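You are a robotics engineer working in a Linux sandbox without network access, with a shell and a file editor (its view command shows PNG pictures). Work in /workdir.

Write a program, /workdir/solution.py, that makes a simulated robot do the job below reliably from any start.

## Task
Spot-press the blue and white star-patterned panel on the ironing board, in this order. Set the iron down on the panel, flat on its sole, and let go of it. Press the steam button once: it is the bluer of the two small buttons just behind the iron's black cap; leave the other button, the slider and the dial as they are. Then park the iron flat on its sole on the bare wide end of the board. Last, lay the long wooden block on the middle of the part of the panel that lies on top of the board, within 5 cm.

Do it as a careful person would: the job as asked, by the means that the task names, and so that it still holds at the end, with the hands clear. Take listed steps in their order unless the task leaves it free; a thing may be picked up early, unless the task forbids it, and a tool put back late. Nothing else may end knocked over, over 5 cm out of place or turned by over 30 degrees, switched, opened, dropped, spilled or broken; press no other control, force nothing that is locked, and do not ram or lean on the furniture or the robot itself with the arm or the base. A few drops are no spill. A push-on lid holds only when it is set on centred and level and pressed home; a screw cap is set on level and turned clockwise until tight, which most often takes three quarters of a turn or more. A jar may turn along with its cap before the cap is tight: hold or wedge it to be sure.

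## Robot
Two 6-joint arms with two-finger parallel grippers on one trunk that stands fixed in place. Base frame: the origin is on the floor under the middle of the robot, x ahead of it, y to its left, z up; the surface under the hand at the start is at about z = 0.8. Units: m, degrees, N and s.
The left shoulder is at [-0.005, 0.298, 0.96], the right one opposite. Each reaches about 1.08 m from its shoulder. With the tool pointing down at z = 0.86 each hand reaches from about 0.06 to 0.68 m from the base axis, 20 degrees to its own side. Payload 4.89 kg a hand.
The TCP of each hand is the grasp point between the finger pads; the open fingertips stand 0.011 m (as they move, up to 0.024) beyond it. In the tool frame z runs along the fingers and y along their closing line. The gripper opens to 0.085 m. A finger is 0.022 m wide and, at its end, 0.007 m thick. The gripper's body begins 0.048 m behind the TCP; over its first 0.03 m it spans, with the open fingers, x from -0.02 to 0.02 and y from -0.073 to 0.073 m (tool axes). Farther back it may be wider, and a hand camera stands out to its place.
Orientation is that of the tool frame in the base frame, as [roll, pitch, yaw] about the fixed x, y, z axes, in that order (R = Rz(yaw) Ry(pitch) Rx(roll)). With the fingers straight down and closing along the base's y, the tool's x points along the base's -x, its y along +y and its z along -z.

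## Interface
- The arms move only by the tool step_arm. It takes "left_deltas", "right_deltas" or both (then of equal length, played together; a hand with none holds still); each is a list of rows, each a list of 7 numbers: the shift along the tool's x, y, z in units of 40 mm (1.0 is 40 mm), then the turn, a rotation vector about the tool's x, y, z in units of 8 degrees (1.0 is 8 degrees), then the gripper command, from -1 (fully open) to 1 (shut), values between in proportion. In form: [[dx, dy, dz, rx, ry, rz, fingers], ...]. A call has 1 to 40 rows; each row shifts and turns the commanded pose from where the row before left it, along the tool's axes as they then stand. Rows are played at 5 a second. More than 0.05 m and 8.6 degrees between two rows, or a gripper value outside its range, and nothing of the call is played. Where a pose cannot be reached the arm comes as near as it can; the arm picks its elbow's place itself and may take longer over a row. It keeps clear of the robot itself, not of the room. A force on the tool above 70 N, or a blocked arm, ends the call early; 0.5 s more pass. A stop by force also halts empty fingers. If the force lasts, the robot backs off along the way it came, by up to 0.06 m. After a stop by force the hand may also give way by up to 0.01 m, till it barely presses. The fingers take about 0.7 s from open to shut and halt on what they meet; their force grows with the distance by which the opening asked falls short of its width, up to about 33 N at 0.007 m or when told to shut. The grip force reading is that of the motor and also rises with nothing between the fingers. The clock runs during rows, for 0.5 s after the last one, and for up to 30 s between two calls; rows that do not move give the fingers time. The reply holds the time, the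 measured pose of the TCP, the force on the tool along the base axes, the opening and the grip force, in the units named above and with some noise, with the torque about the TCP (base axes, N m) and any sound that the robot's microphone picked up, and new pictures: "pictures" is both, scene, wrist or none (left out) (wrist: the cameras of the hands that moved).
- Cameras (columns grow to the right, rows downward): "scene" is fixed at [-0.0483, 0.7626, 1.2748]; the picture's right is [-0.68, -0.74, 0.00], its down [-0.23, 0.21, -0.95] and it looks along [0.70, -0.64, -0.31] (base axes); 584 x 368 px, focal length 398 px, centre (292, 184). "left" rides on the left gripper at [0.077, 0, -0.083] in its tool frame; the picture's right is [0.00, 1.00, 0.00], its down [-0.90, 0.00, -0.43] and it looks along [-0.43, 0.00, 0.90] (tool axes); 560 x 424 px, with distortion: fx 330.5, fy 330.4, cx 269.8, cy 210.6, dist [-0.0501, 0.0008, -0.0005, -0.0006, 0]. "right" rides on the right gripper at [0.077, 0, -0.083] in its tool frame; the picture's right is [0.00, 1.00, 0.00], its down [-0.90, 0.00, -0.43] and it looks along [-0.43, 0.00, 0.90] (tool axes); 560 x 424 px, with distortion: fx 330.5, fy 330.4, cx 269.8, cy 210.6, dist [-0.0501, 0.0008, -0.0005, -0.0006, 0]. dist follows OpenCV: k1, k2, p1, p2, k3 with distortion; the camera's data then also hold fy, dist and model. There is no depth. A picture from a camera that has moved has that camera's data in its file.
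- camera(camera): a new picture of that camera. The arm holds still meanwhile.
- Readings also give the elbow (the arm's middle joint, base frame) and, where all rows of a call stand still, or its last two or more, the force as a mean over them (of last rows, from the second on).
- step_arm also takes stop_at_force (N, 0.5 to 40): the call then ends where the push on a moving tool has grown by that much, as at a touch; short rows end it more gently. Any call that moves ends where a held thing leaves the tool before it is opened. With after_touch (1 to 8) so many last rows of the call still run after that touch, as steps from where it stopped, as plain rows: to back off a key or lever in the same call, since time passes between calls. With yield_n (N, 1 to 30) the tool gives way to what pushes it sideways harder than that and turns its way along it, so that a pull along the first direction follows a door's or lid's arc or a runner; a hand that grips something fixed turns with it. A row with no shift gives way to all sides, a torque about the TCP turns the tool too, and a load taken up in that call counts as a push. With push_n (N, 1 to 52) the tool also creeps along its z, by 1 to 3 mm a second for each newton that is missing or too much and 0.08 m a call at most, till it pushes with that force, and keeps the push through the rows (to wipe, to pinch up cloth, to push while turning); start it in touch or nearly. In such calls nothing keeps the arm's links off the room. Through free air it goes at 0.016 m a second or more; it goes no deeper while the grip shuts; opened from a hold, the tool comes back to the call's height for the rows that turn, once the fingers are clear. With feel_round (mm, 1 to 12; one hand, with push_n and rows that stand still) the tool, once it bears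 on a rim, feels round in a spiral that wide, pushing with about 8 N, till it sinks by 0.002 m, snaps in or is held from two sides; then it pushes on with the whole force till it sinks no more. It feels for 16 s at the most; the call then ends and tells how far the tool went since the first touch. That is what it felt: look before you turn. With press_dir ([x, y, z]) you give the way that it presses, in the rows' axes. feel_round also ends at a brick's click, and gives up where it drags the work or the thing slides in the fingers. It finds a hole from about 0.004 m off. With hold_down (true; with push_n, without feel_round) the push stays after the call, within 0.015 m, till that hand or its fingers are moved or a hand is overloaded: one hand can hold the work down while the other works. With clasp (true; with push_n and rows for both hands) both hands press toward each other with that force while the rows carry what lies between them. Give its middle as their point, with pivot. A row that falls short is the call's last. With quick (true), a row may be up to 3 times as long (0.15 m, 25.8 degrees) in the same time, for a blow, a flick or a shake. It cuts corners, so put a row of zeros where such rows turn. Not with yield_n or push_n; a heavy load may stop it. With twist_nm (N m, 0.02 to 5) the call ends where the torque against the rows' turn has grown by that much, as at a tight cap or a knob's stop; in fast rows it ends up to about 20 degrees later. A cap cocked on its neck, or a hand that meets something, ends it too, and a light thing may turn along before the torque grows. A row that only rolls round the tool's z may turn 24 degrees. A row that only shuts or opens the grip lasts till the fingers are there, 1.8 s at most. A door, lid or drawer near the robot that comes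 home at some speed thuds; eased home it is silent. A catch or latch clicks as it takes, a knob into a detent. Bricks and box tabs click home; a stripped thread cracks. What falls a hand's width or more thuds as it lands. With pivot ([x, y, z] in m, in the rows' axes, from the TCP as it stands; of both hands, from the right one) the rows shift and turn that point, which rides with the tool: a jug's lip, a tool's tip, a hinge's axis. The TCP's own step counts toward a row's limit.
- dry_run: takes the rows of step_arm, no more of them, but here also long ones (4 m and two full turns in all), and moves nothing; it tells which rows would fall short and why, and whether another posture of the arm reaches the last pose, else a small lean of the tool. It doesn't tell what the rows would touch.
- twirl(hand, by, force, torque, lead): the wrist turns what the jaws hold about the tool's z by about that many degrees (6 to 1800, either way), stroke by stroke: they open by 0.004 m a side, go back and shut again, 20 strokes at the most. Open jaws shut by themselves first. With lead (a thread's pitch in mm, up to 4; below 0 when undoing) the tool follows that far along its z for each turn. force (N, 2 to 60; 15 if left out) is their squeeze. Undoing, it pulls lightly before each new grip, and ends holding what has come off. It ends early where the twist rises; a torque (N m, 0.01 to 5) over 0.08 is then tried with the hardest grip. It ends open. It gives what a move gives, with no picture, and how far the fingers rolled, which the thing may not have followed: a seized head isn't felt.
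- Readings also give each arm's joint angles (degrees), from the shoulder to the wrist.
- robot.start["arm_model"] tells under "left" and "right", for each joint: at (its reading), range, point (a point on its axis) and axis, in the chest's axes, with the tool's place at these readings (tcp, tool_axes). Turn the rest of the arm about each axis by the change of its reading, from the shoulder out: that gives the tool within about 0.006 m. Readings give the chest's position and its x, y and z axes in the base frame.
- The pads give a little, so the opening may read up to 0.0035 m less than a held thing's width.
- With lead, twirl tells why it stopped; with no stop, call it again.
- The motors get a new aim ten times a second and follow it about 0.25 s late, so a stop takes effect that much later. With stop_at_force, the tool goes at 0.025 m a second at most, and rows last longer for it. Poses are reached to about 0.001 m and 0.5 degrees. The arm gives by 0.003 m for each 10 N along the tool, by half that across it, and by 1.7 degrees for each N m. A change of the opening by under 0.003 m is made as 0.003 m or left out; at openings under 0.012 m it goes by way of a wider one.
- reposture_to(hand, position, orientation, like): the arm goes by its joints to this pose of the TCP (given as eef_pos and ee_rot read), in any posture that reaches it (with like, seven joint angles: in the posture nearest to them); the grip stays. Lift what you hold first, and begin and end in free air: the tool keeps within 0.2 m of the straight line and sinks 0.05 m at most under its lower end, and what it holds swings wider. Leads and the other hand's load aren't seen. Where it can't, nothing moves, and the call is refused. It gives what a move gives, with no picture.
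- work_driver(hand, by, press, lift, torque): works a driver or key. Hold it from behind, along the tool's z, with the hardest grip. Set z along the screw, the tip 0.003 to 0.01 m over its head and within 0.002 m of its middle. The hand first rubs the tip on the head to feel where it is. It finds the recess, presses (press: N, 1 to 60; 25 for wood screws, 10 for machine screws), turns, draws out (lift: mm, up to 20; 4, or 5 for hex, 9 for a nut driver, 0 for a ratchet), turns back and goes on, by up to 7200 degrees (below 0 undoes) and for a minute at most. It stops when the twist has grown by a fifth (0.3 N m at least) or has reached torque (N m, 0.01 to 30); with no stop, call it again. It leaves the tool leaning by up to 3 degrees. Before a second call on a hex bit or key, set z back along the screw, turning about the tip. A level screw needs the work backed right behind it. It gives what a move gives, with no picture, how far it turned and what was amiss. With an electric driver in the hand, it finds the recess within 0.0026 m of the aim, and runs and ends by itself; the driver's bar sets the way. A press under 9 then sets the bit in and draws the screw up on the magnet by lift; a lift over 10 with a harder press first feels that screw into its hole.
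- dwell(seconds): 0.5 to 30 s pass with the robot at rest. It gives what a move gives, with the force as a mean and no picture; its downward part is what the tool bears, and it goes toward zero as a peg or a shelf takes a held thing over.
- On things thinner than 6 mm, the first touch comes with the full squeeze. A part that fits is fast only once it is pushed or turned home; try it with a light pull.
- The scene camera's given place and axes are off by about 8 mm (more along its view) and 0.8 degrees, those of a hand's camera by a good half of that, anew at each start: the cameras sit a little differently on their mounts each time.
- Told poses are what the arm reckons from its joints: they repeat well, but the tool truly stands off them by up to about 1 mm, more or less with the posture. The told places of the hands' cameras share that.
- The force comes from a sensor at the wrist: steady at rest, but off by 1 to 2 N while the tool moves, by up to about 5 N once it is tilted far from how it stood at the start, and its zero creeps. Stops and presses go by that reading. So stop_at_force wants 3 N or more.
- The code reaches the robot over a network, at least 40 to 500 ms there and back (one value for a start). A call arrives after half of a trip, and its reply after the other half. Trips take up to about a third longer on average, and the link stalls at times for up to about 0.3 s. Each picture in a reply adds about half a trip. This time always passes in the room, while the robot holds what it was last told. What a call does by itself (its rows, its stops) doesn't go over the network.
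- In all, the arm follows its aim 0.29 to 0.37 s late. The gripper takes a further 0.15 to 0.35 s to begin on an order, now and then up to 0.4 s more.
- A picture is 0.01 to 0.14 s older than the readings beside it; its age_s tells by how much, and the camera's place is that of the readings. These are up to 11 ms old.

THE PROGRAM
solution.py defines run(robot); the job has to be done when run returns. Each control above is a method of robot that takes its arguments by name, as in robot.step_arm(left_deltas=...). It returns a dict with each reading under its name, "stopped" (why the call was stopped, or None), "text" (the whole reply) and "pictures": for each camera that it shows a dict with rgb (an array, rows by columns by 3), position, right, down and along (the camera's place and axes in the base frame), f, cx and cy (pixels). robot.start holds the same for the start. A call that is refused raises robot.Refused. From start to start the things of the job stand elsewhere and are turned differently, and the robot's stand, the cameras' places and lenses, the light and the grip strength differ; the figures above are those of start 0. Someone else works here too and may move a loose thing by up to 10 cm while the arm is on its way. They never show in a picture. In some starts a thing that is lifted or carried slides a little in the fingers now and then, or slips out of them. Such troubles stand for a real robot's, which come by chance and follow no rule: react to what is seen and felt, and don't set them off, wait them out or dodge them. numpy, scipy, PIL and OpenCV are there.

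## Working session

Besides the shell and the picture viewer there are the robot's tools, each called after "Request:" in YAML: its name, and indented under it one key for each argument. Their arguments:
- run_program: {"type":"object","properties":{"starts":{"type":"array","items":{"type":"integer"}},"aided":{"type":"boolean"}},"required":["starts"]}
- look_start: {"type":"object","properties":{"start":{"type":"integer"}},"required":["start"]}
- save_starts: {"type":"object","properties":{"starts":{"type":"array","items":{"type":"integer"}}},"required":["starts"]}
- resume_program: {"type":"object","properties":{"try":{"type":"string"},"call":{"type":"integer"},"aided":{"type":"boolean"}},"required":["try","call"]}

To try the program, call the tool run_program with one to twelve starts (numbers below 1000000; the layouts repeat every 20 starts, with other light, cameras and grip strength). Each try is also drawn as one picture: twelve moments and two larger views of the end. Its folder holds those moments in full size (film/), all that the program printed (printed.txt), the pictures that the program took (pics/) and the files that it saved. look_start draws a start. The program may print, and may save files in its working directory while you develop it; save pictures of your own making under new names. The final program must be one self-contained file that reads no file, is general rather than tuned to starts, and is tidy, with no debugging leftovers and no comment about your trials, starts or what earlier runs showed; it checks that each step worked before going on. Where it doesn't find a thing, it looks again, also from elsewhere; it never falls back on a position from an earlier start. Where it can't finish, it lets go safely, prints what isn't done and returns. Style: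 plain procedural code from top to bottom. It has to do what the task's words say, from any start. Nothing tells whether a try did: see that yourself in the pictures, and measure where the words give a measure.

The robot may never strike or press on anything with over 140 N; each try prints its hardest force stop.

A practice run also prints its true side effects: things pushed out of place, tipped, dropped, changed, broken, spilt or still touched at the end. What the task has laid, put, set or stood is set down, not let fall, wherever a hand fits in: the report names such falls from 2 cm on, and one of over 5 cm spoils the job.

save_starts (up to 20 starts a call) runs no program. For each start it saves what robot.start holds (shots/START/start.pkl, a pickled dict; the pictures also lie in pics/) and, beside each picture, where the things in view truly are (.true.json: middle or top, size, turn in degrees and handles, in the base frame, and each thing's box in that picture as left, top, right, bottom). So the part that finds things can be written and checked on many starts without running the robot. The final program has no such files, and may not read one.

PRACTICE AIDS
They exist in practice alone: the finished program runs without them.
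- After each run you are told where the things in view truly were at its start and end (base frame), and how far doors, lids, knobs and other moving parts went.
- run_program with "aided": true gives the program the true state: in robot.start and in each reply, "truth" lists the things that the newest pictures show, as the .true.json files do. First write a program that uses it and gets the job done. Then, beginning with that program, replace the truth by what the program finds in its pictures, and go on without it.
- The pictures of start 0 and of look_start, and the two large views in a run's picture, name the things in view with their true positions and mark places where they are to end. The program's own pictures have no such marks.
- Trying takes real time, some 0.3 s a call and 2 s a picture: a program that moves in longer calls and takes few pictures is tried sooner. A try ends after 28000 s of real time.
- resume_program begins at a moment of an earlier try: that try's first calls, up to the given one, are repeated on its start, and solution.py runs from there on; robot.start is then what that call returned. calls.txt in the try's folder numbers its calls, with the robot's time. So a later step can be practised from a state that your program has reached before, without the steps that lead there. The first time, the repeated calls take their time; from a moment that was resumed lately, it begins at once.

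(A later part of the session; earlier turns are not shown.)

View /workdir/dev/m.png

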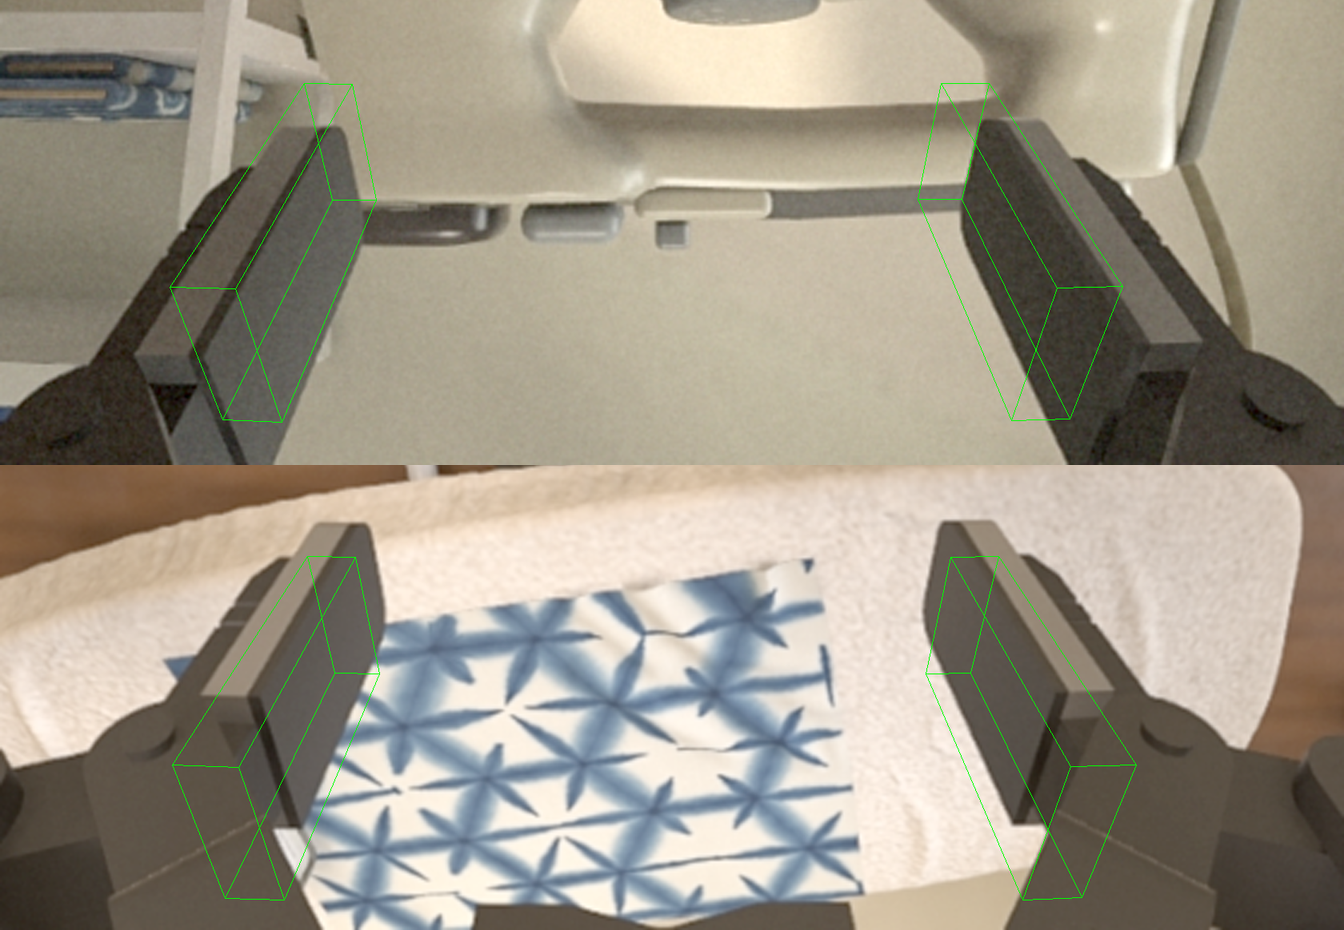

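```bash
cd /workdir/dev; cat > head.py <<'EOF'
"""Spot-press the panel on the ironing board.

The iron is set on the panel, its steam button is pressed, the iron is parked on the
bare wide end, and the wooden block is laid on the middle of the panel.

The place of a thing is [x, y, z, yaw]: the middle of its underside and its heading.
Lengths are in metres, angles in degrees, forces in newtons.
"""
import cv2
import numpy as np
from scipy.optimize import least_squares
from scipy.spatial.transform import Rotation

HANDS = ("right", "left")
UP = np.array([0.0, 0.0, 1.0])
OPEN, SHUT = -1.0, 1.0
TABLE_Z = 0.8

# The arms: shoulder axis, wrist offsets and how far the elbow may be stretched.
ARM_AXIS = {"left": np.array([0.06, 0.42, 0.96]), "right": np.array([0.06, -0.42, 0.96])}
WRIST_TO_TCP, WRIST_SIDE, WRIST_LINK = 0.242, 0.134, 0.100
STRETCH_MIN, STRETCH_MAX = 0.22, 0.809
CAMERA_AT = np.array([0.077, 0.0, -0.083])
CLEAR_VIEW = np.array([-0.24, 0.0, 0.97])  # line of sight that passes clear of the fingers
FINGERTIP = 0.024  # shut fingertips beyond the TCP

# The iron, in its own frame: x toward the nose, y to its left, z up from the sole.
HANDLE = np.array([-0.043, 0.0, 0.111])
HANDLE_WIDTH = 0.029
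CORD_BOSS = np.array([-0.145, 0.0, 0.0])
IRON_TOP = 0.13
BUTTON = np.array([0.022, 0.010, 0.132])  # the other button mirrors it in y
SOLE = np.array([[0.145, 0, 0], [0.05, 0.05, 0], [-0.125, 0.06, 0], [-0.125, -0.06, 0], [0.05, -0.05, 0]])
CARRY_HEIGHT = 0.035
CORD_INSET = 0.04  # the cord hangs clear of the board while its boss is this near the edge
HOVER = 0.05

BLOCK = np.array([0.200, 0.056, 0.044])
BLOCK_GRIP_DEPTH = 0.018


class GiveUp(Exception):
    """A step could not be done."""


# ---------------------------------------------------------------- geometry

def turn(yaw):
    return Rotation.from_euler("z", yaw, degrees=True).as_matrix()


def heading(vector):
    return float(np.degrees(np.arctan2(vector[1], vector[0])))


def wrap(angle):
    return (angle + 180.0) % 360.0 - 180.0


def to_base(place, points):
    return np.asarray(points) @ turn(place[3]).T + place[:3]


def to_own(place, points):
    return (np.asarray(points) - place[:3]) @ turn(place[3])


def leaning(pitch, roll):
    """Tool axes for fingers that point down, leaning to -x by pitch and to +y by roll."""
    z = np.array([-np.tan(np.radians(pitch)), np.tan(np.radians(roll)), -1.0])
    z /= np.linalg.norm(z)
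    y = np.cross(z, [1.0, 0.0, 0.0])
    y /= np.linalg.norm(y)
    return np.column_stack([np.cross(y, z), y, z])


def stretch(hand, tcp, tool_z):
    """Distance from shoulder to wrist that a tool pose takes; works on stacks of poses."""
    wrist = tcp - WRIST_TO_TCP * tool_z - ARM_AXIS[hand]
    radius = np.maximum(np.hypot(wrist[..., 0], wrist[..., 1]), WRIST_SIDE)
    swing = np.arctan2(wrist[..., 1], wrist[..., 0]) + np.sign(ARM_AXIS[hand][1]) * np.arcsin(WRIST_SIDE / radius)
    normal = np.stack([-np.sin(swing), np.cos(swing), np.zeros_like(swing)], axis=-1)
    outward = np.cross(tool_z, normal)
    wrist = wrist - WRIST_LINK * outward / np.linalg.norm(outward, axis=-1, keepdims=True)
    return np.linalg.norm(wrist - normal * np.sum(wrist * normal, axis=-1, keepdims=True), axis=-1)


def choose_hold(hand, stops, pitches, rolls):
    """The least lean with which the hand reaches the most of the stops, in their order.

    A stop is (point, yaw, distance back along the fingers). Gives (axes, stops reached, lean).
    """
    leans = sorted(((p, r) for p in pitches for r in rolls), key=lambda lean: np.hypot(*lean))
    holds = np.array([leaning(*lean) for lean in leans])
    reached = np.zeros(len(leans), int)
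    for count, (point, yaw, back) in enumerate(stops):
        tool_z = holds[:, :, 2] @ turn(yaw).T
        length = stretch(hand, point - back * tool_z, tool_z)
        reached += (reached == count) & (length > STRETCH_MIN) & (length < STRETCH_MAX)
    best = int(np.argmax(reached))
    return holds[best], int(reached[best]), float(np.hypot(*leans[best]))


EOF
cat > motion.py <<'EOF'
# ---------------------------------------------------------------- moving

def tool_pose(state, hand):
    reading = state["reading"]
    axes = Rotation.from_euler("xyz", reading[hand + "_ee_rot"], degrees=True).as_matrix()
    return np.array(reading[hand + "_eef_pos"], float), axes


def play(state, hand, rows, **options):
    """Plays the rows, 40 to a call. Gives the reason why they were stopped, or None."""
    for first in range(0, len(rows), 40):
        reply = state["robot"].step_arm(**{hand + "_deltas": rows[first:first + 40]}, pictures="none", **options)
        state["reading"] = reply
        if reply["stopped"]:
            return reply["stopped"]
    return None


def rows_through(state, hand, poses, step, twist=7.0):
    """Rows from the tool's pose through the poses, at most step and twist to a row."""
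    point, axes = tool_pose(state, hand)
    rows = []
    for next_point, next_axes in poses:
        spin = Rotation.from_matrix(axes.T @ next_axes).as_rotvec()
        shift = next_point - point
        count = int(np.ceil(max(np.linalg.norm(shift) / step, np.degrees(np.linalg.norm(spin)) / twist, 1)))
        for k in range(count):
            now = axes @ Rotation.from_rotvec(spin * k / count).as_matrix()
            row = [*(now.T @ shift / count / 0.04), *(np.degrees(spin) / count / 8.0), state["grip"][hand]]
            rows.append([float(value) for value in row])
        point, axes = next_point, next_axes
    return rows


def move(state, hand, poses, step=0.035, twist=7.0, **options):
    return play(state, hand, rows_through(state, hand, poses, step, twist), **options)


def go(state, hand, poses, step=0.035):
    """Moves through free air and makes sure that the tool arrives."""
    point, axes = poses[-1]
    for _ in range(3):
        stopped = move(state, hand, poses, step)
        if stopped:
            raise GiveUp(f"the {hand} arm was stopped in free air: {stopped}")
        now_point, now_axes = tool_pose(state, hand)
        off_angle = np.degrees(Rotation.from_matrix(axes.T @ now_axes).magnitude())
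        if np.linalg.norm(now_point - point) < 0.003 and off_angle < 1.5:
            return
        poses = poses[-1:]
    raise GiveUp(f"the {hand} arm does not reach {np.round(point, 3)}")


def set_grip(state, hand, grip):
    """Opens or shuts the fingers and gives their opening."""
    state["grip"][hand] = grip
    play(state, hand, [[0.0] * 6 + [grip]])
    play(state, hand, [[0.0] * 6 + [grip]] * 2)
    return state["reading"][hand + "_opening"]


def holds(state, hand, width):
    return abs(state["reading"][hand + "_opening"] - width) < 0.006


def aim_camera(hand, target, yaw, distance):
    """Tool pose whose camera has a clear view of the target, leaning no more than reach demands."""
    outward = heading(target - ARM_AXIS[hand])
    for lean in range(0, 60, 2):
        axes = turn(outward) @ leaning(-lean, 0) @ turn(0) @ Rotation.from_euler("z", outward - yaw, degrees=True).as_matrix()
        point = target - axes @ (CAMERA_AT + distance * CLEAR_VIEW)
        if stretch(hand, point, axes[:, 2]) < STRETCH_MAX - 0.015:
            break
    return point, axes


def travel(state, hand, point, axes):
    """Goes to a pose by way of a height that clears the iron and its cord."""
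    clear_z = state["board_z"] + 0.27
    now_point, now_axes = tool_pose(state, hand)
    poses = []
    for end_point, end_axes in ((now_point, now_axes), (point, axes)):
        if end_point[2] < clear_z - 0.02:
            high = np.array([end_point[0], end_point[1], clear_z])
            inward = turn(heading(high - ARM_AXIS[hand]))[:, 0] * -0.01
            for _ in range(15):
                if stretch(hand, high, end_axes[:, 2]) < STRETCH_MAX:
                    break
                high = high + inward
            poses.append((high, end_axes))
    go(state, hand, poses + [(point, axes)])


def rest(state, hand):
    """Takes a hand back to its own side, high over the table."""
    point = ARM_AXIS[hand] + [0.40, -0.2 * ARM_AXIS[hand][1], 0.30]
    travel(state, hand, point, turn(180) @ leaning(0, 0))


def set_down(state, hand, width, force):
    """Lowers what the hand holds until the surface bears it. False if it is no longer held."""
    for _ in range(6):
        point, axes = tool_pose(state, hand)
        stopped = move(state, hand, [(point - 0.06 * UP, axes)], step=0.002, stop_at_force=force)
        if not holds(state, hand, width):
            return False
        if stopped and point[2] - tool_pose(state, hand)[0][2] < 0.004:
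            return True
    raise GiveUp("no surface was felt under the load")


def let_go(state, hand, back):
    """Opens the fingers and draws them back along their own axis."""
    set_grip(state, hand, OPEN)
    point, axes = tool_pose(state, hand)
    move(state, hand, [(point - back * axes[:, 2], axes)], step=0.015)


EOF
cat > job.py <<'EOF'
# ---------------------------------------------------------------- the iron

def iron_across(board, along, yaw):
    """The iron's place with its cord boss near the board's far edge, at a distance along it."""
    boss = to_base(board["place"], [along, board["far"] - CORD_INSET, 0.0])
    return np.array([*(boss - turn(yaw) @ CORD_BOSS), yaw])


def iron_route(board, iron, goal):
    """Places that take the iron to the goal without its cord dragging over the panel.

    The iron first swings its heel out to the far edge, so that the cord hangs clear of the
    board, and then follows that edge.
    """
    boss = to_base(iron, CORD_BOSS)
    swung = iron_across(board, to_own(board["place"], boss)[0], goal[3])
    route = [iron]
    for share in np.linspace(0.25, 1.0, 4):
        yaw = iron[3] + share * wrap(goal[3] - iron[3])
        point = boss + share * (to_base(swung, CORD_BOSS) - boss) - turn(yaw) @ CORD_BOSS
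        route.append(np.array([*point[:2], iron[2], yaw]))
    last = route[-1]
    count = max(1, int(np.linalg.norm(goal[:2] - last[:2]) / 0.05))
    for share in np.arange(1, count + 1) / count:
        route.append(np.array([*(last[:2] + share * (goal[:2] - last[:2])), iron[2], last[3]]))
    return route


def plan_iron_carry(board, iron, goal):
    """The hand and the hold that take the iron farthest along its route, and that part of it."""
    route = iron_route(board, iron, goal)
    stops = [(to_base(iron, HANDLE), iron[3], HOVER)]
    stops += [(to_base(place, HANDLE) + CARRY_HEIGHT * UP, place[3], 0.0) for place in route]
    plans = [(hand, *choose_hold(hand, stops, range(-4, 22), range(-26, 27))) for hand in HANDS]
    hand, hold, reached, _ = min(plans, key=lambda plan: (-plan[2], plan[3]))
    if reached < 3:
        raise GiveUp("the iron is out of reach")
    return hand, hold, route[:reached - 1]


def grip_point(hold):
    """The TCP in the iron's frame: as deep on the handle as keeps the fingertips off the dial."""
    dip = FINGERTIP * -hold[2, 2] + 0.011 * abs(hold[2, 0]) + 0.022 * abs(hold[2, 1])
    return HANDLE + (dip - 0.030) * UP


def grasp_iron(state, hand, hold, iron):
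    """Grips the handle. Gives the iron's place, or None if it is not where it was or not gripped."""
    grip = grip_point(hold)
    axes = turn(iron[3]) @ hold
    hover = to_base(iron, grip) - HOVER * axes[:, 2]
    go(state, hand, [(hover + 0.04 * UP - 0.03 * turn(heading(hover - ARM_AXIS[hand]))[:, 0], axes), (hover, axes)], step=0.02)
    seen = check_iron(state, hand, iron)
    if seen is None:
        return None
    axes = turn(seen[3]) @ hold
    point = to_base(seen, grip)
    stopped = move(state, hand, [(point - 0.8 * HOVER * axes[:, 2], axes), (point, axes)], step=0.005, stop_at_force=8)
    if not stopped and check_iron(state, hand, seen, gripping=True) is not None:
        set_grip(state, hand, SHUT)
        if holds(state, hand, HANDLE_WIDTH):
            return seen
    let_go(state, hand, HOVER)
    return None


def bring_iron(state, iron, goal, arrived):
    """Sets the iron down at the goal, in as many lifts as it takes. Gives its place and the last hand."""
    board = state["board"]
    hand = nearest_hand(iron)
    for _ in range(8):
        hand = plan_iron_carry(board, iron, goal)[0]
        use(state, hand)
        iron = find_iron(state, hand, iron)
        planned_hand, hold, route = plan_iron_carry(board, iron, goal)
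        if planned_hand != hand:
            continue
        held = grasp_iron(state, hand, hold, iron)
        if held is None:
            continue
        grip = grip_point(hold)
        poses = [(to_base(place, grip) + CARRY_HEIGHT * UP, turn(place[3]) @ hold) for place in [held] + route[1:]]
        stopped = move(state, hand, poses, step=0.018, twist=6.0)
        carried = not stopped and holds(state, hand, HANDLE_WIDTH)
        standing = holds(state, hand, HANDLE_WIDTH) and set_down(state, hand, HANDLE_WIDTH, 10)
        point, axes = tool_pose(state, hand)
        yaw = heading((axes @ hold.T)[:, 0])
        let_go(state, hand, HOVER)
        iron = find_iron(state, hand, np.array([*(point - turn(yaw) @ grip)[:2], held[2], yaw]))
        if carried and standing and arrived(iron):
            return iron, hand
    raise GiveUp("the iron could not be brought to its place")


def press_steam(state, hand, iron, side):
    """Presses the button on the given side once. False if the iron is not where it was."""
    button = BUTTON * [1, side, 1]
    hold, reached, _ = choose_hold(hand, [(to_base(iron, button) + 0.055 * UP, iron[3], 0.0)], range(0, 21), range(-12, 13))
    if not reached:
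        raise GiveUp("the steam button is out of reach")
    lowest_corner = hold @ ([0.011, 0.007, 0.0] * -np.tanh(hold[2] / 0.05))
    tip = button + [0.0, 0.002 * side, 0.0] - lowest_corner * [0.35, 0.35, 1.0]
    touch = tip - FINGERTIP * hold[:, 2]
    axes = turn(iron[3]) @ hold
    above = to_base(iron, touch) + 0.025 * UP
    set_grip(state, hand, SHUT)
    go(state, hand, [(above + 0.04 * UP - 0.03 * turn(heading(above - ARM_AXIS[hand]))[:, 0], axes), (above, axes)], step=0.02)
    iron = check_iron(state, hand, iron, gripping=True)
    clicked = False
    for force in (14, 25, 40) if iron is not None else ():
        axes = turn(iron[3]) @ hold
        point = to_base(iron, touch)
        go(state, hand, [(point + 0.007 * UP, axes)], step=0.008)
        for _ in range(2):
            point_now = tool_pose(state, hand)[0]
            stopped = move(state, hand, [(point_now - 0.016 * UP, axes)], step=0.00041, stop_at_force=force)
            clicked = clicked or "click" in state["reading"]["text"]
            if stopped or clicked:
                break
        move(state, hand, [(above, axes)], step=0.01)
        if clicked:
            break
    else:
        if iron is not None:
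            raise GiveUp("the steam button did not click")
    set_grip(state, hand, OPEN)
    return clicked


def on_panel(board, iron):
    sole = to_own(board["place"], to_base(iron, SOLE))
    return bool(np.all(np.abs(sole[:, 0]) < board["length"] / 2 - 0.02) and np.all(np.abs(sole[:, 1]) < board["far"] - 0.005))


def on_wide_end(board, iron):
    sole = to_own(board["place"], to_base(iron, SOLE))
    middle = to_own(board["place"], iron[:3])
    bare = np.all(sole[:, 0] < -board["length"] / 2 - 0.02) and np.all(sole[:, 0] > board["end"] + 0.02)
    return bool(bare and abs(middle[1]) < 0.05)


def nearest_hand(place):
    return min(HANDS, key=lambda hand: np.linalg.norm(place[:2] - ARM_AXIS[hand][:2]))


def use(state, hand):
    """Makes room for a hand by taking the other one back."""
    if state["active"] not in (None, hand):
        rest(state, state["active"])
    state["active"] = hand


# ---------------------------------------------------------------- the block

def plan_block_carry(block, goal):
    """The hand, its hold, and its yaw at the block and at the goal."""
    plans = []
    grip = (BLOCK[2] - BLOCK_GRIP_DEPTH) * UP
    for hand in HANDS:
        inward = heading(ARM_AXIS[hand] - block[:3])
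        yaw = inward + wrap(2 * (block[3] - inward)) / 2
        goal_yaw = heading(ARM_AXIS[hand] - goal)
        stops = [(block[:3] + grip, yaw, 0.0), (block[:3] + grip, yaw, 0.12), (goal + grip, goal_yaw, 0.0), (goal + grip + 0.04 * UP, goal_yaw, 0.0)]
        hold, reached, lean = choose_hold(hand, stops, range(0, 26), [0])
        cramped = max(0.0, 0.40 - np.linalg.norm(block[:2] - ARM_AXIS[hand][:2]))
        if reached == len(stops):
            plans.append((lean + 150 * cramped, hand, hold, yaw, goal_yaw))
    if not plans:
        raise GiveUp("the block is out of reach")
    return min(plans, key=lambda plan: plan[0])[1:]


def lay_block(state, goal):
    """Lays the block at the goal and checks that it lies there."""
    block = search_block(state)
    grip = (BLOCK[2] - BLOCK_GRIP_DEPTH) * UP
    for _ in range(8):
        hand, hold, yaw, goal_yaw = plan_block_carry(block, goal)
        use(state, hand)
        axes = turn(yaw) @ hold
        travel(state, hand, block[:3] + grip - 0.12 * axes[:, 2], axes)
        seen = check_block(state, hand, block)
        if seen is None:
            block = find_block(state, hand, block)
            continue
        axes = turn(yaw + wrap(2 * (seen[3] - yaw)) / 2) @ hold
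        point = seen[:3] + grip
        go(state, hand, [(point - 0.05 * axes[:, 2], axes)], step=0.02)
        stopped = move(state, hand, [(point, axes)], step=0.005, stop_at_force=6)
        if not stopped:
            set_grip(state, hand, SHUT)
        laid = False
        if not stopped and holds(state, hand, BLOCK[1]):
            over_goal = goal + grip + 0.035 * UP
            lifted = np.array([point[0], point[1], over_goal[2]])
            stopped = move(state, hand, [(lifted, axes), (over_goal, turn(goal_yaw) @ hold)], step=0.025)
            laid = holds(state, hand, BLOCK[1]) and set_down(state, hand, BLOCK[1], 6) and not stopped
        point = tool_pose(state, hand)[0]
        let_go(state, hand, HOVER)
        block = find_block(state, hand, np.array([*point[:2], goal[2], goal_yaw]))
        if laid and np.linalg.norm(block[:2] - goal[:2]) < 0.025:
            return
    raise GiveUp("the block could not be laid on the panel")


# ---------------------------------------------------------------- the job

def run(robot):
    state = {"robot": robot, "reading": robot.start, "grip": {hand: OPEN for hand in HANDS}, "active": None, "board_z": TABLE_Z + 0.1}
    board, iron = survey(state)
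    state["board"] = board
    across = board["place"][3] - 90.0
    between_arms = to_own(board["place"], board["place"][:3] * [1, 0, 1])[0] + 0.03
    goal = iron_across(board, np.clip(between_arms, -0.08, 0.08), across + 10)
    for _ in range(4):
        iron, hand = bring_iron(state, iron, goal, lambda place: on_panel(board, place))
        if press_steam(state, hand, iron, bluer_side(state, iron)):
            break
    goal = iron_across(board, (board["end"] - board["length"] / 2) / 2, across)
    iron, hand = bring_iron(state, iron, goal, lambda place: on_wide_end(board, place))
    lay_block(state, board["place"][:3])
    use(state, None)
EOF
cat > truth_see.py <<'EOF'
# ---- dev: perception by truth, taking the pictures that real perception would take
def _t(state, name):
    for x in state["reading"]["truth"]:
        if x["name"] == name: return x
    for t, r in LOG[::-1]:
        for x in r.get("truth", []):
            if x["name"] == name: return x

def snap(state, hand, tag):
    r = state["robot"].camera(camera=hand)
    LOG[-1] = (tag + ":" + hand, {**state["reading"], **r})
    state["reading"] = {**state["reading"], "truth": r["truth"]}

def true_place(state, name):
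    t = _t(state, name)
    return np.array([t["centre"][0], t["centre"][1], t["foot_top_z"][0], t["yaw"]])

def survey(state):
    for hand in HANDS:
        go(state, hand, [(np.array([0.52, 0.55 * ARM_AXIS[hand][1], 1.35]), turn(180) @ leaning(22, 0))])
        snap(state, hand, "survey")
        rest(state, hand)
    B = np.array(_t(state, "ironing board")["top"])
    return {"place": np.array([*(B + [0.017, -0.008, 0]), -80.5]), "far": 0.192, "length": 0.49, "end": -0.595}, true_place(state, "steam iron")

def find_iron(state, hand, iron):
    for k in range(3):
        travel(state, hand, *aim_camera(hand, to_base(iron, [-0.005, 0, IRON_TOP]), iron[3], 0.26))
        snap(state, hand, "iron")
        new = true_place(state, "steam iron")
        if np.linalg.norm(new[:2] - iron[:2]) < 0.03: return new
        print("iron moved", new - iron); iron = new

def check_iron(state, hand, iron, gripping=False):
    snap(state, hand, "ironcheck" + ("G" if gripping else "") + ("S" if state["grip"][hand] > 0 else ""))
    new = true_place(state, "steam iron")
    if np.linalg.norm(new[:2] - iron[:2]) < 0.01: return new
    print("iron moved at check", new - iron)

def bluer_side(state, iron): return 1

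def search_block(state):
    return true_place(state, "wooden clapper")

def find_block(state, hand, block):
    travel(state, hand, *aim_camera(hand, block[:3] + BLOCK[2] * UP, heading(ARM_AXIS[hand] - block[:3]), 0.42))
    snap(state, hand, "block")
    return true_place(state, "wooden clapper")

def check_block(state, hand, block):
    snap(state, hand, "blockcheck")
    new = true_place(state, "wooden clapper")
    if np.linalg.norm(new[:2] - block[:2]) < 0.01: return new
    print("block moved at check", new - block)

EOF
cat > tail.py <<'EOF'


# ---- dev logging
import pickle, traceback
LOG = []
class Spy:
    def __init__(self, robot):
        self.r = robot; self.start = robot.start; self.Refused = robot.Refused
        LOG.append(("start", robot.start))
    def __getattr__(self, name):
        f = getattr(self.r, name)
        def call(**kw):
            r = f(**kw)
            st = [s.name for s in traceback.extract_stack()[:-1]]
            tag = ">".join(st[st.index("_run") + 1:] if "_run" in st else st[st.index("run") + 1:])
            LOG.append((tag, {**r, "kw": kw}))
            return r
        return call
_run = run
def run(robot):
    try:
        _run(Spy(robot))
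    finally:
        pickle.dump(LOG, open("log.pkl", "wb"))
EOF
cat head.py motion.py truth_see.py job.py tail.py > ../solution.py
python3 - <<'EOF'
exec(open('/workdir/solution.py').read())
import json
# check aim_camera and plans offline
p,A=aim_camera('right',np.array([0.96,-0.4,1.03]),-82,0.26); print(p,np.round(A,2))
for s in range(20):
    T={t['name']:t for c in ['scene','left','right'] for t in json.load(open(f'/workdir/shots/{s}/pics/000_{c}.true.json'))['things']}
    B=np.array(T['ironing board']['top']);it=T['steam iron']
    board={"place": np.array([*(B + [0.017, -0.008, 0]), -80.5]), "far": 0.192, "length": 0.49, "end": -0.595}
    iron=np.array([*it['centre'][:2],0.9,it['yaw']])
    across=-170.5
    ba=to_own(board["place"], board["place"][:3] * [1, 0, 1])[0] + 0.03
    goal = iron_across(board, np.clip(ba, -0.08, 0.08), across + 10)
    f=lambda h,H,r,g:(h,round(np.degrees(np.arctan2(-H[0,2],-H[2,2]))),round(np.degrees(np.arctan2(H[1,2],-H[2,2]))),round(float(np.linalg.norm(r[-1][:2]-g[:2])),2))
    a=f(*plan_iron_carry(board,iron,goal),goal)
    g2=iron_across(board, (board["end"] - board["length"] / 2) / 2, across)
    b=f(*plan_iron_carry(board,goal,g2),g2)
    c=T['wooden clapper']; h,H,y,gy=plan_block_carry(np.array([*c['centre'][:2],0.8,c['yaw']]),board['place'][:3])
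    print(s,np.round(to_own(board['place'],goal[:3]),3),a,b,on_panel(board,goal),on_wide_end(board,g2),h,round(np.degrees(np.arctan2(-H[0,2],-H[2,2]))),round(y),round(gy))
EOF
```

```text
[ 0.90577899 -0.38670184  1.19039028] [[ 0.13 -0.94  0.31]
 [-0.99 -0.14  0.01]
 [ 0.04 -0.31 -0.95]]
0 [0.028 0.009 0.   ] ('right', 7, 0, 0.0) ('left', 8, 12, 0.0) True True right 0 -128 -152
1 [0.028 0.009 0.   ] ('right', 16, 0, 0.0) ('left', 13, 21, 0.0) True True right 1 -149 -154
2 [0.077 0.009 0.   ] ('right', 18, 1, 0.0) ('left', 18, 19, 0.0) True True left 2 77 153
3 [0.077 0.009 0.   ] ('right', 19, 8, 0.0) ('left', 18, 19, 0.0) True True left 2 163 153
4 [0.028 0.009 0.   ] ('right', 7, 0, 0.0) ('left', 8, 12, 0.0) True True left 0 169 149
5 [0.077 0.009 0.   ] ('right', 8, -2, 0.0) ('left', 9, 13, 0.0) True True left 0 32 152
6 [0.028 0.009 0.   ] ('right', 7, 0, 0.0) ('left', 8, 12, 0.0) True True right 0 -93 -152
7 [-0.022  0.009  0.   ] ('right', 16, 10, 0.0) ('left', 14, 18, 0.0) True True right 0 -103 -157
8 [-0.022  0.009  0.   ] ('right', 16, 10, 0.0) ('left', 14, 18, 0.0) True True left 12 185 148
9 [0.077 0.009 0.   ] ('right', 20, 13, 0.0) ('left', 18, 19, 0.0) True True left 2 194 153
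10 [0.077 0.009 0.   ] ('right', 18, 0, 0.0) ('left', 18, 19, 0.0) True True left 2 90 153
11 [0.028 0.009 0.   ] ('right', 7, 0, 0.0) ('left', 8, 12, 0.0) True True left 0 120 149
12 [0.028 0.009 0.   ] ('right', 7, 5, 0.0) ('left', 8, 12, 0.0) True True right 0 -82 -152
13 [0.028 0.009 0.   ] ('right', 7, 0, 0.0) ('left', 8, 12, 0.0) True True right 0 -70 -152
14 [-0.022  0.009  0.   ] ('right', 5, 0, 0.0) ('left', 7, 11, 0.0) True True left 3 46 146
15 [-0.022  0.009  0.   ] ('right', 5, 0, 0.0) ('left', 7, 11, 0.0) True True right 0 -46 -155
16 [0.028 0.009 0.   ] ('right', 18, 12, 0.0) ('left', 13, 21, 0.0) True True right 1 -113 -154
17 [0.077 0.009 0.   ] ('right', 8, -2, 0.0) ('left', 9, 13, 0.0) True True right 0 -33 -149
18 [0.028 0.009 0.   ] ('right', 7, 0, 0.0) ('left', 8, 12, 0.0) True True left 0 46 149
19 [-0.022  0.009  0.   ] ('right', 6, 4, 0.0) ('left', 7, 11, 0.0) True True left 3 26 146
```

```bash
cd /workdir/dev; cat head.py motion.py
```

```text
"""Spot-press the panel on the ironing board.

The iron is set on the panel, its steam button is pressed, the iron is parked on the
bare wide end, and the wooden block is laid on the middle of the panel.

The place of a thing is [x, y, z, yaw]: the middle of its underside and its heading.
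Lengths are in metres, angles in degrees, forces in newtons.
"""
import cv2
import numpy as np
from scipy.optimize import least_squares
from scipy.spatial.transform import Rotation

HANDS = ("right", "left")
UP = np.array([0.0, 0.0, 1.0])
OPEN, SHUT = -1.0, 1.0
TABLE_Z = 0.8

# The arms: shoulder axis, wrist offsets and how far the elbow may be stretched.
ARM_AXIS = {"left": np.array([0.06, 0.42, 0.96]), "right": np.array([0.06, -0.42, 0.96])}
WRIST_TO_TCP, WRIST_SIDE, WRIST_LINK = 0.242, 0.134, 0.100
STRETCH_MIN, STRETCH_MAX = 0.22, 0.809
CAMERA_AT = np.array([0.077, 0.0, -0.083])
CLEAR_VIEW = np.array([-0.24, 0.0, 0.97])  # line of sight that passes clear of the fingers
FINGERTIP = 0.024  # shut fingertips beyond the TCP

# The iron, in its own frame: x toward the nose, y to its left, z up from the sole.
HANDLE = np.array([-0.043, 0.0, 0.111])
HANDLE_WIDTH = 0.029
CORD_BOSS = np.array([-0.145, 0.0, 0.0])
IRON_TOP = 0.13
BUTTON = np.array([0.022, 0.010, 0.132])  # the other button mirrors it in y
SOLE = np.array([[0.145, 0, 0], [0.05, 0.05, 0], [-0.125, 0.06, 0], [-0.125, -0.06, 0], [0.05, -0.05, 0]])
CARRY_HEIGHT = 0.035
CORD_INSET = 0.04  # the cord hangs clear of the board while its boss is this near the edge
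HOVER = 0.05

BLOCK = np.array([0.200, 0.056, 0.044])
BLOCK_GRIP_DEPTH = 0.018


class GiveUp(Exception):
    """A step could not be done."""


# ---------------------------------------------------------------- geometry

def turn(yaw):
    return Rotation.from_euler("z", yaw, degrees=True).as_matrix()


def heading(vector):
    return float(np.degrees(np.arctan2(vector[1], vector[0])))


def wrap(angle):
    return (angle + 180.0) % 360.0 - 180.0


def to_base(place, points):
    return np.asarray(points) @ turn(place[3]).T + place[:3]


def to_own(place, points):
    return (np.asarray(points) - place[:3]) @ turn(place[3])


def leaning(pitch, roll):
    """Tool axes for fingers that point down, leaning to -x by pitch and to +y by roll."""
    z = np.array([-np.tan(np.radians(pitch)), np.tan(np.radians(roll)), -1.0])
    z /= np.linalg.norm(z)
    y = np.cross(z, [1.0, 0.0, 0.0])
    y /= np.linalg.norm(y)
    return np.column_stack([np.cross(y, z), y, z])


def stretch(hand, tcp, tool_z):
    """Distance from shoulder to wrist that a tool pose takes; works on stacks of poses."""
    wrist = tcp - WRIST_TO_TCP * tool_z - ARM_AXIS[hand]
    radius = np.maximum(np.hypot(wrist[..., 0], wrist[..., 1]), WRIST_SIDE)
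    swing = np.arctan2(wrist[..., 1], wrist[..., 0]) + np.sign(ARM_AXIS[hand][1]) * np.arcsin(WRIST_SIDE / radius)
    normal = np.stack([-np.sin(swing), np.cos(swing), np.zeros_like(swing)], axis=-1)
    outward = np.cross(tool_z, normal)
    wrist = wrist - WRIST_LINK * outward / np.linalg.norm(outward, axis=-1, keepdims=True)
    return np.linalg.norm(wrist - normal * np.sum(wrist * normal, axis=-1, keepdims=True), axis=-1)


def choose_hold(hand, stops, pitches, rolls):
    """The least lean with which the hand reaches the most of the stops, in their order.

    A stop is (point, yaw, distance back along the fingers). Gives (axes, stops reached, lean).
    """
    leans = sorted(((p, r) for p in pitches for r in rolls), key=lambda lean: np.hypot(*lean))
    holds = np.array([leaning(*lean) for lean in leans])
    reached = np.zeros(len(leans), int)
    for count, (point, yaw, back) in enumerate(stops):
        tool_z = holds[:, :, 2] @ turn(yaw).T
        length = stretch(hand, point - back * tool_z, tool_z)
        reached += (reached == count) & (length > STRETCH_MIN) & (length < STRETCH_MAX)
    best = int(np.argmax(reached))
    return holds[best], int(reached[best]), float(np.hypot(*leans[best]))


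# ---------------------------------------------------------------- moving

def tool_pose(state, hand):
    reading = state["reading"]
    axes = Rotation.from_euler("xyz", reading[hand + "_ee_rot"], degrees=True).as_matrix()
    return np.array(reading[hand + "_eef_pos"], float), axes


def play(state, hand, rows, **options):
    """Plays the rows, 40 to a call. Gives the reason why they were stopped, or None."""
    for first in range(0, len(rows), 40):
        reply = state["robot"].step_arm(**{hand + "_deltas": rows[first:first + 40]}, pictures="none", **options)
        state["reading"] = reply
        if reply["stopped"]:
            return reply["stopped"]
    return None


def rows_through(state, hand, poses, step, twist=7.0):
    """Rows from the tool's pose through the poses, at most step and twist to a row."""
    point, axes = tool_pose(state, hand)
    rows = []
    for next_point, next_axes in poses:
        spin = Rotation.from_matrix(axes.T @ next_axes).as_rotvec()
        shift = next_point - point
        count = int(np.ceil(max(np.linalg.norm(shift) / step, np.degrees(np.linalg.norm(spin)) / twist, 1)))
        for k in range(count):
            now = axes @ Rotation.from_rotvec(spin * k / count).as_matrix()
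            row = [*(now.T @ shift / count / 0.04), *(np.degrees(spin) / count / 8.0), state["grip"][hand]]
            rows.append([float(value) for value in row])
        point, axes = next_point, next_axes
    return rows


def move(state, hand, poses, step=0.035, twist=7.0, **options):
    return play(state, hand, rows_through(state, hand, poses, step, twist), **options)


def go(state, hand, poses, step=0.035):
    """Moves through free air and makes sure that the tool arrives."""
    point, axes = poses[-1]
    for _ in range(3):
        stopped = move(state, hand, poses, step)
        if stopped:
            raise GiveUp(f"the {hand} arm was stopped in free air: {stopped}")
        now_point, now_axes = tool_pose(state, hand)
        off_angle = np.degrees(Rotation.from_matrix(axes.T @ now_axes).magnitude())
        if np.linalg.norm(now_point - point) < 0.003 and off_angle < 1.5:
            return
        poses = poses[-1:]
    raise GiveUp(f"the {hand} arm does not reach {np.round(point, 3)}")


def set_grip(state, hand, grip):
    """Opens or shuts the fingers and gives their opening."""
    state["grip"][hand] = grip
    play(state, hand, [[0.0] * 6 + [grip]])
    play(state, hand, [[0.0] * 6 + [grip]] * 2)
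    return state["reading"][hand + "_opening"]


def holds(state, hand, width):
    return abs(state["reading"][hand + "_opening"] - width) < 0.006


def aim_camera(hand, target, yaw, distance):
    """Tool pose whose camera has a clear view of the target, leaning no more than reach demands."""
    outward = heading(target - ARM_AXIS[hand])
    for lean in range(0, 60, 2):
        axes = turn(outward) @ leaning(-lean, 0) @ turn(0) @ Rotation.from_euler("z", outward - yaw, degrees=True).as_matrix()
        point = target - axes @ (CAMERA_AT + distance * CLEAR_VIEW)
        if stretch(hand, point, axes[:, 2]) < STRETCH_MAX - 0.015:
            break
    return point, axes


def travel(state, hand, point, axes):
    """Goes to a pose by way of a height that clears the iron and its cord."""
    clear_z = state["board_z"] + 0.27
    now_point, now_axes = tool_pose(state, hand)
    poses = []
    for end_point, end_axes in ((now_point, now_axes), (point, axes)):
        if end_point[2] < clear_z - 0.02:
            high = np.array([end_point[0], end_point[1], clear_z])
            inward = turn(heading(high - ARM_AXIS[hand]))[:, 0] * -0.01
            for _ in range(15):
                if stretch(hand, high, end_axes[:, 2]) < STRETCH_MAX:
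                    break
                high = high + inward
            poses.append((high, end_axes))
    go(state, hand, poses + [(point, axes)])


def rest(state, hand):
    """Takes a hand back to its own side, high over the table."""
    point = ARM_AXIS[hand] + [0.40, -0.2 * ARM_AXIS[hand][1], 0.30]
    travel(state, hand, point, turn(180) @ leaning(0, 0))


def set_down(state, hand, width, force):
    """Lowers what the hand holds until the surface bears it. False if it is no longer held."""
    for _ in range(6):
        point, axes = tool_pose(state, hand)
        stopped = move(state, hand, [(point - 0.06 * UP, axes)], step=0.002, stop_at_force=force)
        if not holds(state, hand, width):
            return False
        if stopped and point[2] - tool_pose(state, hand)[0][2] < 0.004:
            return True
    raise GiveUp("no surface was felt under the load")


def let_go(state, hand, back):
    """Opens the fingers and draws them back along their own axis."""
    set_grip(state, hand, OPEN)
    point, axes = tool_pose(state, hand)
    move(state, hand, [(point - back * axes[:, 2], axes)], step=0.015)
```

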